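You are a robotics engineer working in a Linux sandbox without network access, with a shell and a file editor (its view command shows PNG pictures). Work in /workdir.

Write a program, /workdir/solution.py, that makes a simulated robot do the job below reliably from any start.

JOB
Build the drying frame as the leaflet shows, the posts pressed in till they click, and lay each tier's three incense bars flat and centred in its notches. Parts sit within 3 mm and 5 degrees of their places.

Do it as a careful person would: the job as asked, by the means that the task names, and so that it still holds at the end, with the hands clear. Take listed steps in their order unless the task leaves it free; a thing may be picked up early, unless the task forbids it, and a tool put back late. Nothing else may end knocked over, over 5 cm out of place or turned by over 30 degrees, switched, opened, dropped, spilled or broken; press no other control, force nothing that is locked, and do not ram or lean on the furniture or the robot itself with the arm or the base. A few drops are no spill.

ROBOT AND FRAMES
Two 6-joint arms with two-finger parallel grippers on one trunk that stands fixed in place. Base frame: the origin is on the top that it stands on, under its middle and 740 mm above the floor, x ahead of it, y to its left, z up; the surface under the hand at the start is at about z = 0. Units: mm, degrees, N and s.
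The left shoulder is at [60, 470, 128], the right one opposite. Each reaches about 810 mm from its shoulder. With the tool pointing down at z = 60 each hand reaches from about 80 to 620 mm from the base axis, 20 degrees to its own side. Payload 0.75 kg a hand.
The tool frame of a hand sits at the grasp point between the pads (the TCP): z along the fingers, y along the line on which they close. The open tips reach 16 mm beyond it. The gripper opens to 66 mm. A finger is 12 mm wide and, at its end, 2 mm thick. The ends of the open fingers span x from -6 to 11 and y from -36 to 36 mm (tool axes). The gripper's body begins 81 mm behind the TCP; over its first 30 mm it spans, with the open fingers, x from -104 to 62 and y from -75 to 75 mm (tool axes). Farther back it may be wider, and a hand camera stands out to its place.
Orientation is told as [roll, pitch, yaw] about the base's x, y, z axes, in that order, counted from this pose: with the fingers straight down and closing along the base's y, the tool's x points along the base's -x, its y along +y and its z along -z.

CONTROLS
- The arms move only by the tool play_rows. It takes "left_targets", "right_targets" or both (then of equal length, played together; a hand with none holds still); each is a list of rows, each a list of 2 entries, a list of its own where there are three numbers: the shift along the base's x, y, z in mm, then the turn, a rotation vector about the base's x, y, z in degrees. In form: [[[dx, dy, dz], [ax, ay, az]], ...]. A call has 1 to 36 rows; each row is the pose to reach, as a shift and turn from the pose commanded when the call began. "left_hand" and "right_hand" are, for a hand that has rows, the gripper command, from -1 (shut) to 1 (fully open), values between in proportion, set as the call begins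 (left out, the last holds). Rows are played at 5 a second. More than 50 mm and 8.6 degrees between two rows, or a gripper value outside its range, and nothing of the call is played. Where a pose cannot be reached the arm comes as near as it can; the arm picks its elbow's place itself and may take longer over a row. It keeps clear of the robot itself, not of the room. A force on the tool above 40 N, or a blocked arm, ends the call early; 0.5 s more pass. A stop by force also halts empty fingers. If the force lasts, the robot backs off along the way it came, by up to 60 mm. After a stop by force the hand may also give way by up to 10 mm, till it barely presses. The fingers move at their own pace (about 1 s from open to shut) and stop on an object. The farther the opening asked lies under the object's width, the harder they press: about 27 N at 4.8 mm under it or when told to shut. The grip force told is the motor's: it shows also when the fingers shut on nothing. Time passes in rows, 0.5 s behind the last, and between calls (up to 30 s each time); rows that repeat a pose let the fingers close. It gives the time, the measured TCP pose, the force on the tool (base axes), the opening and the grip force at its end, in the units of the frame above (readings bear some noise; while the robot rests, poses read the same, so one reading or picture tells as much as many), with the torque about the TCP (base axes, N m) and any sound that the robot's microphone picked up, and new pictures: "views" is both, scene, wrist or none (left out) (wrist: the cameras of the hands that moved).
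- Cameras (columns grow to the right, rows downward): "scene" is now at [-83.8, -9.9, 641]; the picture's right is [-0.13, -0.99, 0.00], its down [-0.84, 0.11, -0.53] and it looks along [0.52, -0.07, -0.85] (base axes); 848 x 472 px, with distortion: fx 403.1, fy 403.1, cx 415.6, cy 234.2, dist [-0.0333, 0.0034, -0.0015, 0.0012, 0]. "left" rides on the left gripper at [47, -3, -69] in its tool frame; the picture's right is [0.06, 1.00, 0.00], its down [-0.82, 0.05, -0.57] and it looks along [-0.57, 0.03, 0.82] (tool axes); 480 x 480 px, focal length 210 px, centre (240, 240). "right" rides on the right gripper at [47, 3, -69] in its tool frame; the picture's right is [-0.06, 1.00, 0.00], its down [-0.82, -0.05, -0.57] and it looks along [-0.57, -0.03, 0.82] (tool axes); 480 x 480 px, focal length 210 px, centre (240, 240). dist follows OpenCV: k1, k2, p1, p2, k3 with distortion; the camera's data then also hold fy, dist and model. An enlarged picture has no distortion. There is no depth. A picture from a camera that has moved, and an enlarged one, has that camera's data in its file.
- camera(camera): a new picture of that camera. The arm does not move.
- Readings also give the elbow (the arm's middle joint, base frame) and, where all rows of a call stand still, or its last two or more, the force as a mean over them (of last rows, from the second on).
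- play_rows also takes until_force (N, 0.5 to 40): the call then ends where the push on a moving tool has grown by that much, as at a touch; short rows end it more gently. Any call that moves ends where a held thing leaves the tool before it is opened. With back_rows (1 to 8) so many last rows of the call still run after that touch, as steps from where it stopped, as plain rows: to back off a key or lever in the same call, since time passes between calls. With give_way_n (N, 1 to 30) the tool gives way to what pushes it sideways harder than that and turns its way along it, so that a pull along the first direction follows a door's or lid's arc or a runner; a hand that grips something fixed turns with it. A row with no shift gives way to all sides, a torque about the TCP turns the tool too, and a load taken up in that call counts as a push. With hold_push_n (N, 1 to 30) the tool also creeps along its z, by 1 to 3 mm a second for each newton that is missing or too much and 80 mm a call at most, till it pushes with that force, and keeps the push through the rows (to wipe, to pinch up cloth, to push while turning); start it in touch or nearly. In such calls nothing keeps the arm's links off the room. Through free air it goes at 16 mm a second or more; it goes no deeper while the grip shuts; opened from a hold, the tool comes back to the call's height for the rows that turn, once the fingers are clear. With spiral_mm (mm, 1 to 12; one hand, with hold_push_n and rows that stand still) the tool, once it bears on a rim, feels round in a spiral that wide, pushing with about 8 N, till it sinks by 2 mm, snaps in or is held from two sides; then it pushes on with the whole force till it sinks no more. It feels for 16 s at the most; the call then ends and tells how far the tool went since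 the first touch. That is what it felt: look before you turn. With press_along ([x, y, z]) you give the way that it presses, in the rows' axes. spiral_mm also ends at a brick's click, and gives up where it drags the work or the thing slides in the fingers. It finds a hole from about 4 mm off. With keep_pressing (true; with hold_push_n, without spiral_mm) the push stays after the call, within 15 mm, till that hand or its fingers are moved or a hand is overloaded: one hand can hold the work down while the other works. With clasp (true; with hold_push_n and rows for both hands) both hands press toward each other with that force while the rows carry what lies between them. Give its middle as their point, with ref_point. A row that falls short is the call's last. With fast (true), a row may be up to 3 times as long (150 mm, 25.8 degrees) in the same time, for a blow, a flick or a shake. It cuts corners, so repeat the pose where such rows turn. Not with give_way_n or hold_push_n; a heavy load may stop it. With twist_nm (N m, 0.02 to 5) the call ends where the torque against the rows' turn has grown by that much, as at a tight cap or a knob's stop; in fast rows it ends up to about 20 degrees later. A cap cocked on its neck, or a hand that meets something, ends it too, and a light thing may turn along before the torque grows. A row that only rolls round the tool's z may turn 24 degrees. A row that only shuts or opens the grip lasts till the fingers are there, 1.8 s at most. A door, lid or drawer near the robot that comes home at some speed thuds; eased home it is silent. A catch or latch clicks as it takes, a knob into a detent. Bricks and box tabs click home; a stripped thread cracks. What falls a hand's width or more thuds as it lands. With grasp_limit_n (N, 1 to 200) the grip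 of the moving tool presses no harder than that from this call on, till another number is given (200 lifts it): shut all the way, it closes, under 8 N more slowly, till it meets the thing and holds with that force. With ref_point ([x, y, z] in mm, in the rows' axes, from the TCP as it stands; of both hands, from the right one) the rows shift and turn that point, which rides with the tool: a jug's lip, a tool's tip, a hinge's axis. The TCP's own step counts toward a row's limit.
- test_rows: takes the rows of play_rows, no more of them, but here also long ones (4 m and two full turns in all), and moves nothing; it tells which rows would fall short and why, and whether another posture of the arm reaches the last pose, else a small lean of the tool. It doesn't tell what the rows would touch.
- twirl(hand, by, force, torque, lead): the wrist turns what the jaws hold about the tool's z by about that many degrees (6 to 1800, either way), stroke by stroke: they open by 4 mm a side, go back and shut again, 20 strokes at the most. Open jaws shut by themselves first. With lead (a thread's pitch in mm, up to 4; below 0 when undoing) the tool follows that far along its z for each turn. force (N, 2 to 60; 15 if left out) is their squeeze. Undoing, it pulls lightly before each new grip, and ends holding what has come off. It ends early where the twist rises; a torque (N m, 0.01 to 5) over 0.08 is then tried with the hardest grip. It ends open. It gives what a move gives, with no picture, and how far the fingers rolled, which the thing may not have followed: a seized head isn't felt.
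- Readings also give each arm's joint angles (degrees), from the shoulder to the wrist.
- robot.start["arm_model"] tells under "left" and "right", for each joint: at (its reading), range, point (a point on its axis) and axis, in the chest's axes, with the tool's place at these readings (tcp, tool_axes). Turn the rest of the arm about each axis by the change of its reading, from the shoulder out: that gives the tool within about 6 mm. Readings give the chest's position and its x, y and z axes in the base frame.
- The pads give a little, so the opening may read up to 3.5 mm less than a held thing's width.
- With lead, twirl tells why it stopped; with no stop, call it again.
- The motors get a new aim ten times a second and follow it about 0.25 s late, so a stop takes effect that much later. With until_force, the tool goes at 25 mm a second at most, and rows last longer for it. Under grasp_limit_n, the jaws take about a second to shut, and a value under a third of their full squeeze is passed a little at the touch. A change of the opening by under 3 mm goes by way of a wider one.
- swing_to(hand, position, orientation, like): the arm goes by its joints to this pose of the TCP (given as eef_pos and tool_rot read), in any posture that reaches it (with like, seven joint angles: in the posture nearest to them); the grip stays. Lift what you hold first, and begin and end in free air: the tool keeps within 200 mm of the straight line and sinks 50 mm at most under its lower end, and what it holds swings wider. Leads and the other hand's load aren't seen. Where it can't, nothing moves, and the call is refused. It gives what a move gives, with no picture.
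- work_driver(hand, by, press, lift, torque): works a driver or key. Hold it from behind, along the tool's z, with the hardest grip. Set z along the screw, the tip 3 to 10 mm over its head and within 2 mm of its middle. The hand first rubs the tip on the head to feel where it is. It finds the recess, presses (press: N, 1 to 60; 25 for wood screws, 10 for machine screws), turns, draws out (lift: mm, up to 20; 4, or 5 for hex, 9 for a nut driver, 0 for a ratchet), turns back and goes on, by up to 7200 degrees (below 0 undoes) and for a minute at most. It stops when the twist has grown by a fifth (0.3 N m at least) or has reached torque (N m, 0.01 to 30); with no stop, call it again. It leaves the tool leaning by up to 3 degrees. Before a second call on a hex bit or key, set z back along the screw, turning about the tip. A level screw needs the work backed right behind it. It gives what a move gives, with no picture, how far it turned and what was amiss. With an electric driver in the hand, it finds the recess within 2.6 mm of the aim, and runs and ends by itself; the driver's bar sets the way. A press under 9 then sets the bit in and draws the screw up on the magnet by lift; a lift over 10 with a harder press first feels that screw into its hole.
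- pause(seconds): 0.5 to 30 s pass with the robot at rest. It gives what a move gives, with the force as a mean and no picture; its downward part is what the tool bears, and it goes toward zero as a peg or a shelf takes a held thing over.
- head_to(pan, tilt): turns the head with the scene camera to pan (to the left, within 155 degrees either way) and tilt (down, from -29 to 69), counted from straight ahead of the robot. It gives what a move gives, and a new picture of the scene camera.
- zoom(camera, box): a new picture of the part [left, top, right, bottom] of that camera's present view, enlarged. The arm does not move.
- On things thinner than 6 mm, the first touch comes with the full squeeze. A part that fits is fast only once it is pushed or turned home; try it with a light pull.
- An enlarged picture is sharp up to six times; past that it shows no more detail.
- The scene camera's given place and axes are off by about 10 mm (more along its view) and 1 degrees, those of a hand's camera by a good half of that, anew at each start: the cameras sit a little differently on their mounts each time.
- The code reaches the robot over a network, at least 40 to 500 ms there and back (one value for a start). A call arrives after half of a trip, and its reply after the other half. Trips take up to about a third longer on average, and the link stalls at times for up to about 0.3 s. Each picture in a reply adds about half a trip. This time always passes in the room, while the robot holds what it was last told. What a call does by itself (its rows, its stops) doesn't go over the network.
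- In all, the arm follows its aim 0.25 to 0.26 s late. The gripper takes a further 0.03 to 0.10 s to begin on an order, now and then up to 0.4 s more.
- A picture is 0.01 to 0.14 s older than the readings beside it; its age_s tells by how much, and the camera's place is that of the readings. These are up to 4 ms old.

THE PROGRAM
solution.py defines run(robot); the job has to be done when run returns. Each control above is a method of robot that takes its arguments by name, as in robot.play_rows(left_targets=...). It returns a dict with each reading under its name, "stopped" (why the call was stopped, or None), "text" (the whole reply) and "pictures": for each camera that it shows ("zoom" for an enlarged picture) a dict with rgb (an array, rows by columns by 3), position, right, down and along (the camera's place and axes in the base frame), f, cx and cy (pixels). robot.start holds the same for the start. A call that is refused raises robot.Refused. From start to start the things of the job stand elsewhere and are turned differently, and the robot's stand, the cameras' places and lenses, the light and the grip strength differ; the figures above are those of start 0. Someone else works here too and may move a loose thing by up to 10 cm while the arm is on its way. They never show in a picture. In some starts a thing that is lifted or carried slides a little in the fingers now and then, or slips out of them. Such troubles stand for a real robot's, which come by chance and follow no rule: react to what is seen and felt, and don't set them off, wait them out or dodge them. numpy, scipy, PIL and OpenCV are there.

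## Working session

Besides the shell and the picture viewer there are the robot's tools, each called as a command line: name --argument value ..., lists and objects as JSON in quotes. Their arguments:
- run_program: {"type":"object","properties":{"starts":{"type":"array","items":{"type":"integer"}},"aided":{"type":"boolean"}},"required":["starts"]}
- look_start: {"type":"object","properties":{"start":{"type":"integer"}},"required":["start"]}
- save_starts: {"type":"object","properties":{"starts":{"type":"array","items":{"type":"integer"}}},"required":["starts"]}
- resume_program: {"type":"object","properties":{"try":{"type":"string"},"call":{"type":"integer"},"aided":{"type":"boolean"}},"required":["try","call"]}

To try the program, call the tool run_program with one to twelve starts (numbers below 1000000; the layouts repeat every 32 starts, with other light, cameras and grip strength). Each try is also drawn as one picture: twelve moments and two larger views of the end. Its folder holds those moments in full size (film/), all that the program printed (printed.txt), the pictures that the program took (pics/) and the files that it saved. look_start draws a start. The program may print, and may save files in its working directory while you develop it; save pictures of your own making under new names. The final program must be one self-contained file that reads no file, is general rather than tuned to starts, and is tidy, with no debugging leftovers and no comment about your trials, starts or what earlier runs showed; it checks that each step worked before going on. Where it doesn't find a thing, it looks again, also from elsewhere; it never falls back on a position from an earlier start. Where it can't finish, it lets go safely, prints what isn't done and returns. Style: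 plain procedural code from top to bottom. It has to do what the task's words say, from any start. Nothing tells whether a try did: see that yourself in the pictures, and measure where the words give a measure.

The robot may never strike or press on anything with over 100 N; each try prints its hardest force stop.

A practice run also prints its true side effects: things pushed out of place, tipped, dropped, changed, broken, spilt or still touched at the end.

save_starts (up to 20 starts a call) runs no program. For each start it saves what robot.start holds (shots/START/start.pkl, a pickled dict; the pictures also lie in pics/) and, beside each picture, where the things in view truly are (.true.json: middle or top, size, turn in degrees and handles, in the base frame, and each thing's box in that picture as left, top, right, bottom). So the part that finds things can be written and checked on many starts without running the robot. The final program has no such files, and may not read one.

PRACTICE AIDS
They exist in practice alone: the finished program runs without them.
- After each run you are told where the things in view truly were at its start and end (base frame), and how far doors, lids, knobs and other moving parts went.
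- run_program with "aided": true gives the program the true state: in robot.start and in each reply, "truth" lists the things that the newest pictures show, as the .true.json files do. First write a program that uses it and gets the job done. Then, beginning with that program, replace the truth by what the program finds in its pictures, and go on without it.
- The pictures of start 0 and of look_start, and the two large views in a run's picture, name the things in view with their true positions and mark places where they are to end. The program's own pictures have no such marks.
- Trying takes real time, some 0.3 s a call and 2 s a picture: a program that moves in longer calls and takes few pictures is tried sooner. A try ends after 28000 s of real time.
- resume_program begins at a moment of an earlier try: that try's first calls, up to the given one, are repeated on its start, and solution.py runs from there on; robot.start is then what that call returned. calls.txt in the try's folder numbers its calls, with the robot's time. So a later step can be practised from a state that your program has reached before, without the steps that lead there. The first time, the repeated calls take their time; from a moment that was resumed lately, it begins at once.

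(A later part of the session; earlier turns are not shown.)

View /workdir/tmp/holders.png

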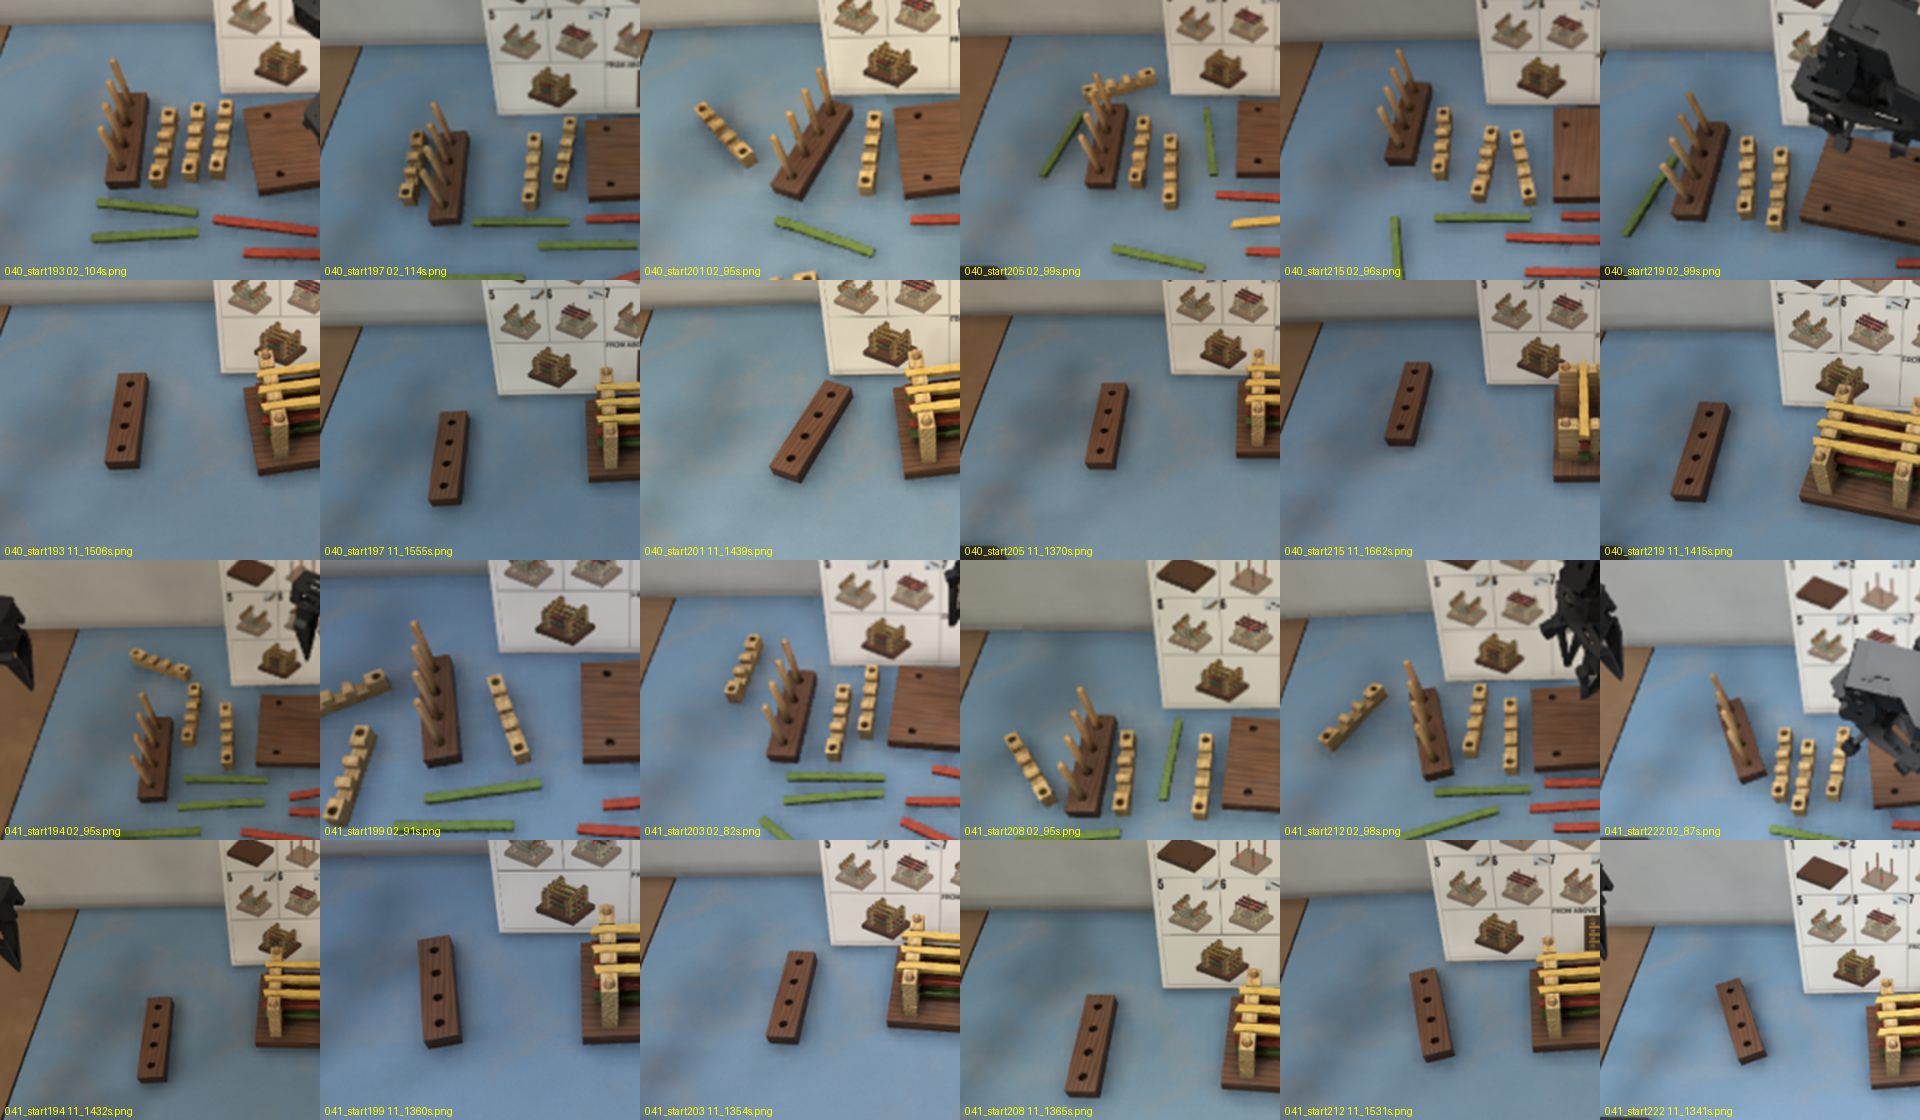

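View /workdir/runs/041_start208/film.png

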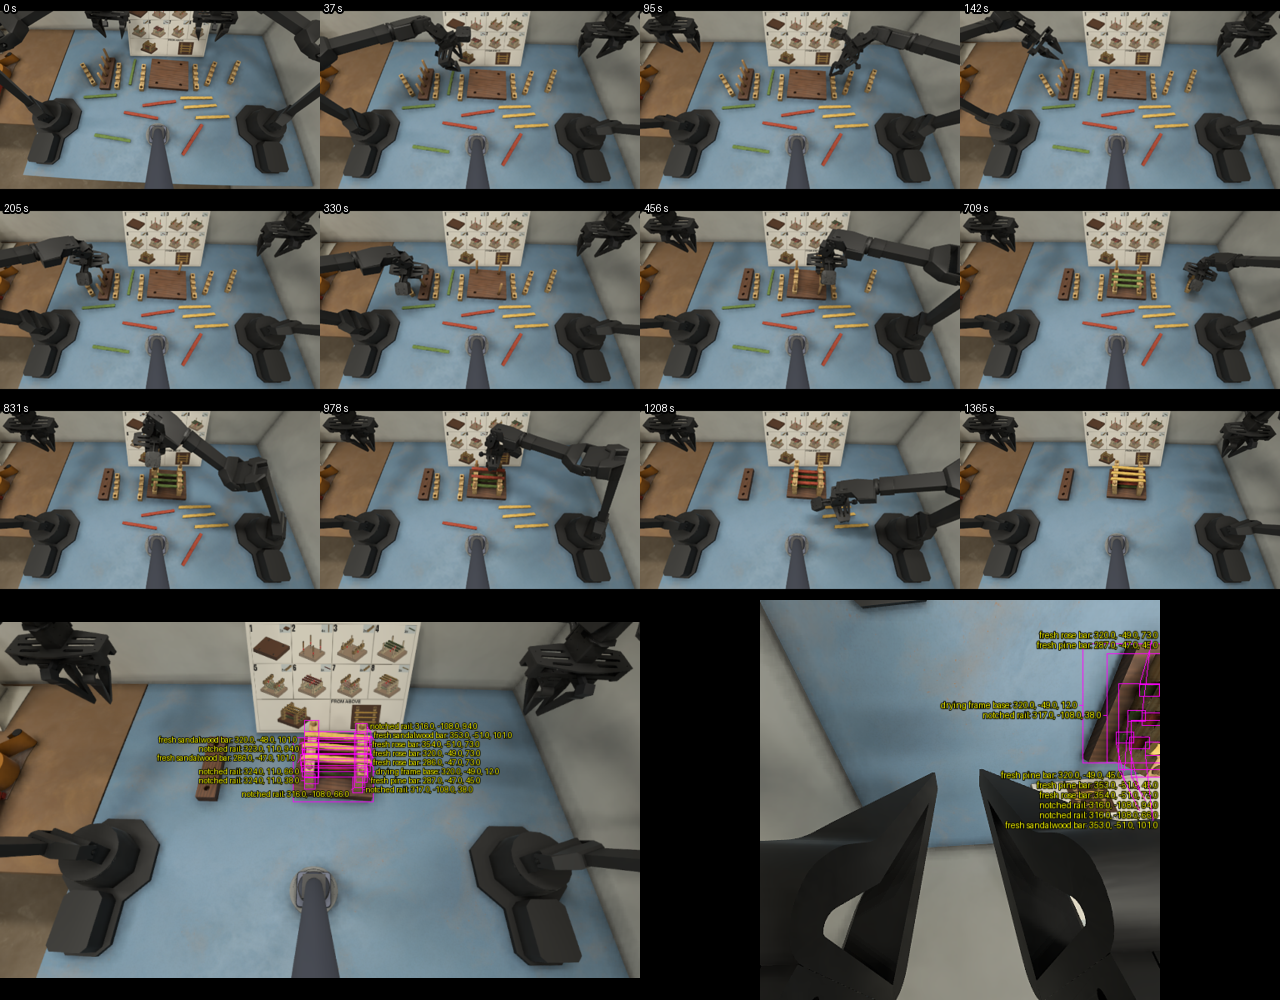

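```bash
cd /workdir && for d in runs/04[01]_start*; do cmp solution.py $d/solution.py || echo DIFF $d; done; echo compared; grep -nE "^(import|from) " solution.py; grep -nE "open\(|exec\(|pickle|imwrite|\.save\(|truth|dbg|TODO|sleep" solution.py; grep -niE "trial|earlier|start [0-9]|layout|practice" solution.py; grep -n "#" solution.py | grep -v -- "-----" ; grep -n "print(" solution.py
```

```text
compared
6:from itertools import product
7:from types import SimpleNamespace as Record
9:import cv2
10:import numpy as np
11:from numpy.linalg import inv, norm
12:from scipy.spatial.transform import Rotation
523:def take_best(view, body, seen, trials, margin, by_contrast=False):
529:    moved = seen.pixels[rim, None] + (np.c_[seen.by_body, seen.by_eye][rim] @ trials.T)[..., None] * out / margin
536:    trials = trials + np.r_[body.steps, view.eye.steps]
537:    best = trials[np.argmax((merit * (1 - 0.7 * robot)).sum(0) - 0.3 * (trials ** 2).sum(1))]
556:        trials = random.normal(size=(len(sizes), len(ways))) @ ways * sizes[:, None]
557:        take_best(view, body, seen, trials, 2 if scatter < 12 else 4 if scatter < 24 else 8)
790:    trials = [resting_poses(heights * world.upset, points[:, :2], angle, length, height) for angle in range(0, 180, 4)]
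792:        trials.append(np.array([shift(x, y, z + length / 2) @ STANDING for x, y, z in points]))
793:    for resting in trials:
159:# A joint rests at its command + bias + sag * torque - (friction + drag * |torque|) * way of its last move.
295:# Hue range and least strength, in a plane of log colour ratios that is set by the blue of the table.
1081:# Slices of a finger: x range, thickness, z range.
1084:# Boxes of the arm: the frame they ride on and two opposite corners.
1285:# The unknowns: for each arm six joint offsets and six of its camera's mount, then x, y and turn of the base.
1406:# Where to hold a lying part: how far from its middle, how high the finger tips are, and at what cost.
1641:# The doubt about a held part that sits as it was gripped, and about one that may have slid.
2088:            print("Mishap:", trouble)
2106:                print("The frame is built and filled.")
2111:        print(f"Giving up: {trouble}. Not done: {', '.join(left)}.")
2115:        print("The hands could not be taken clear.")
```

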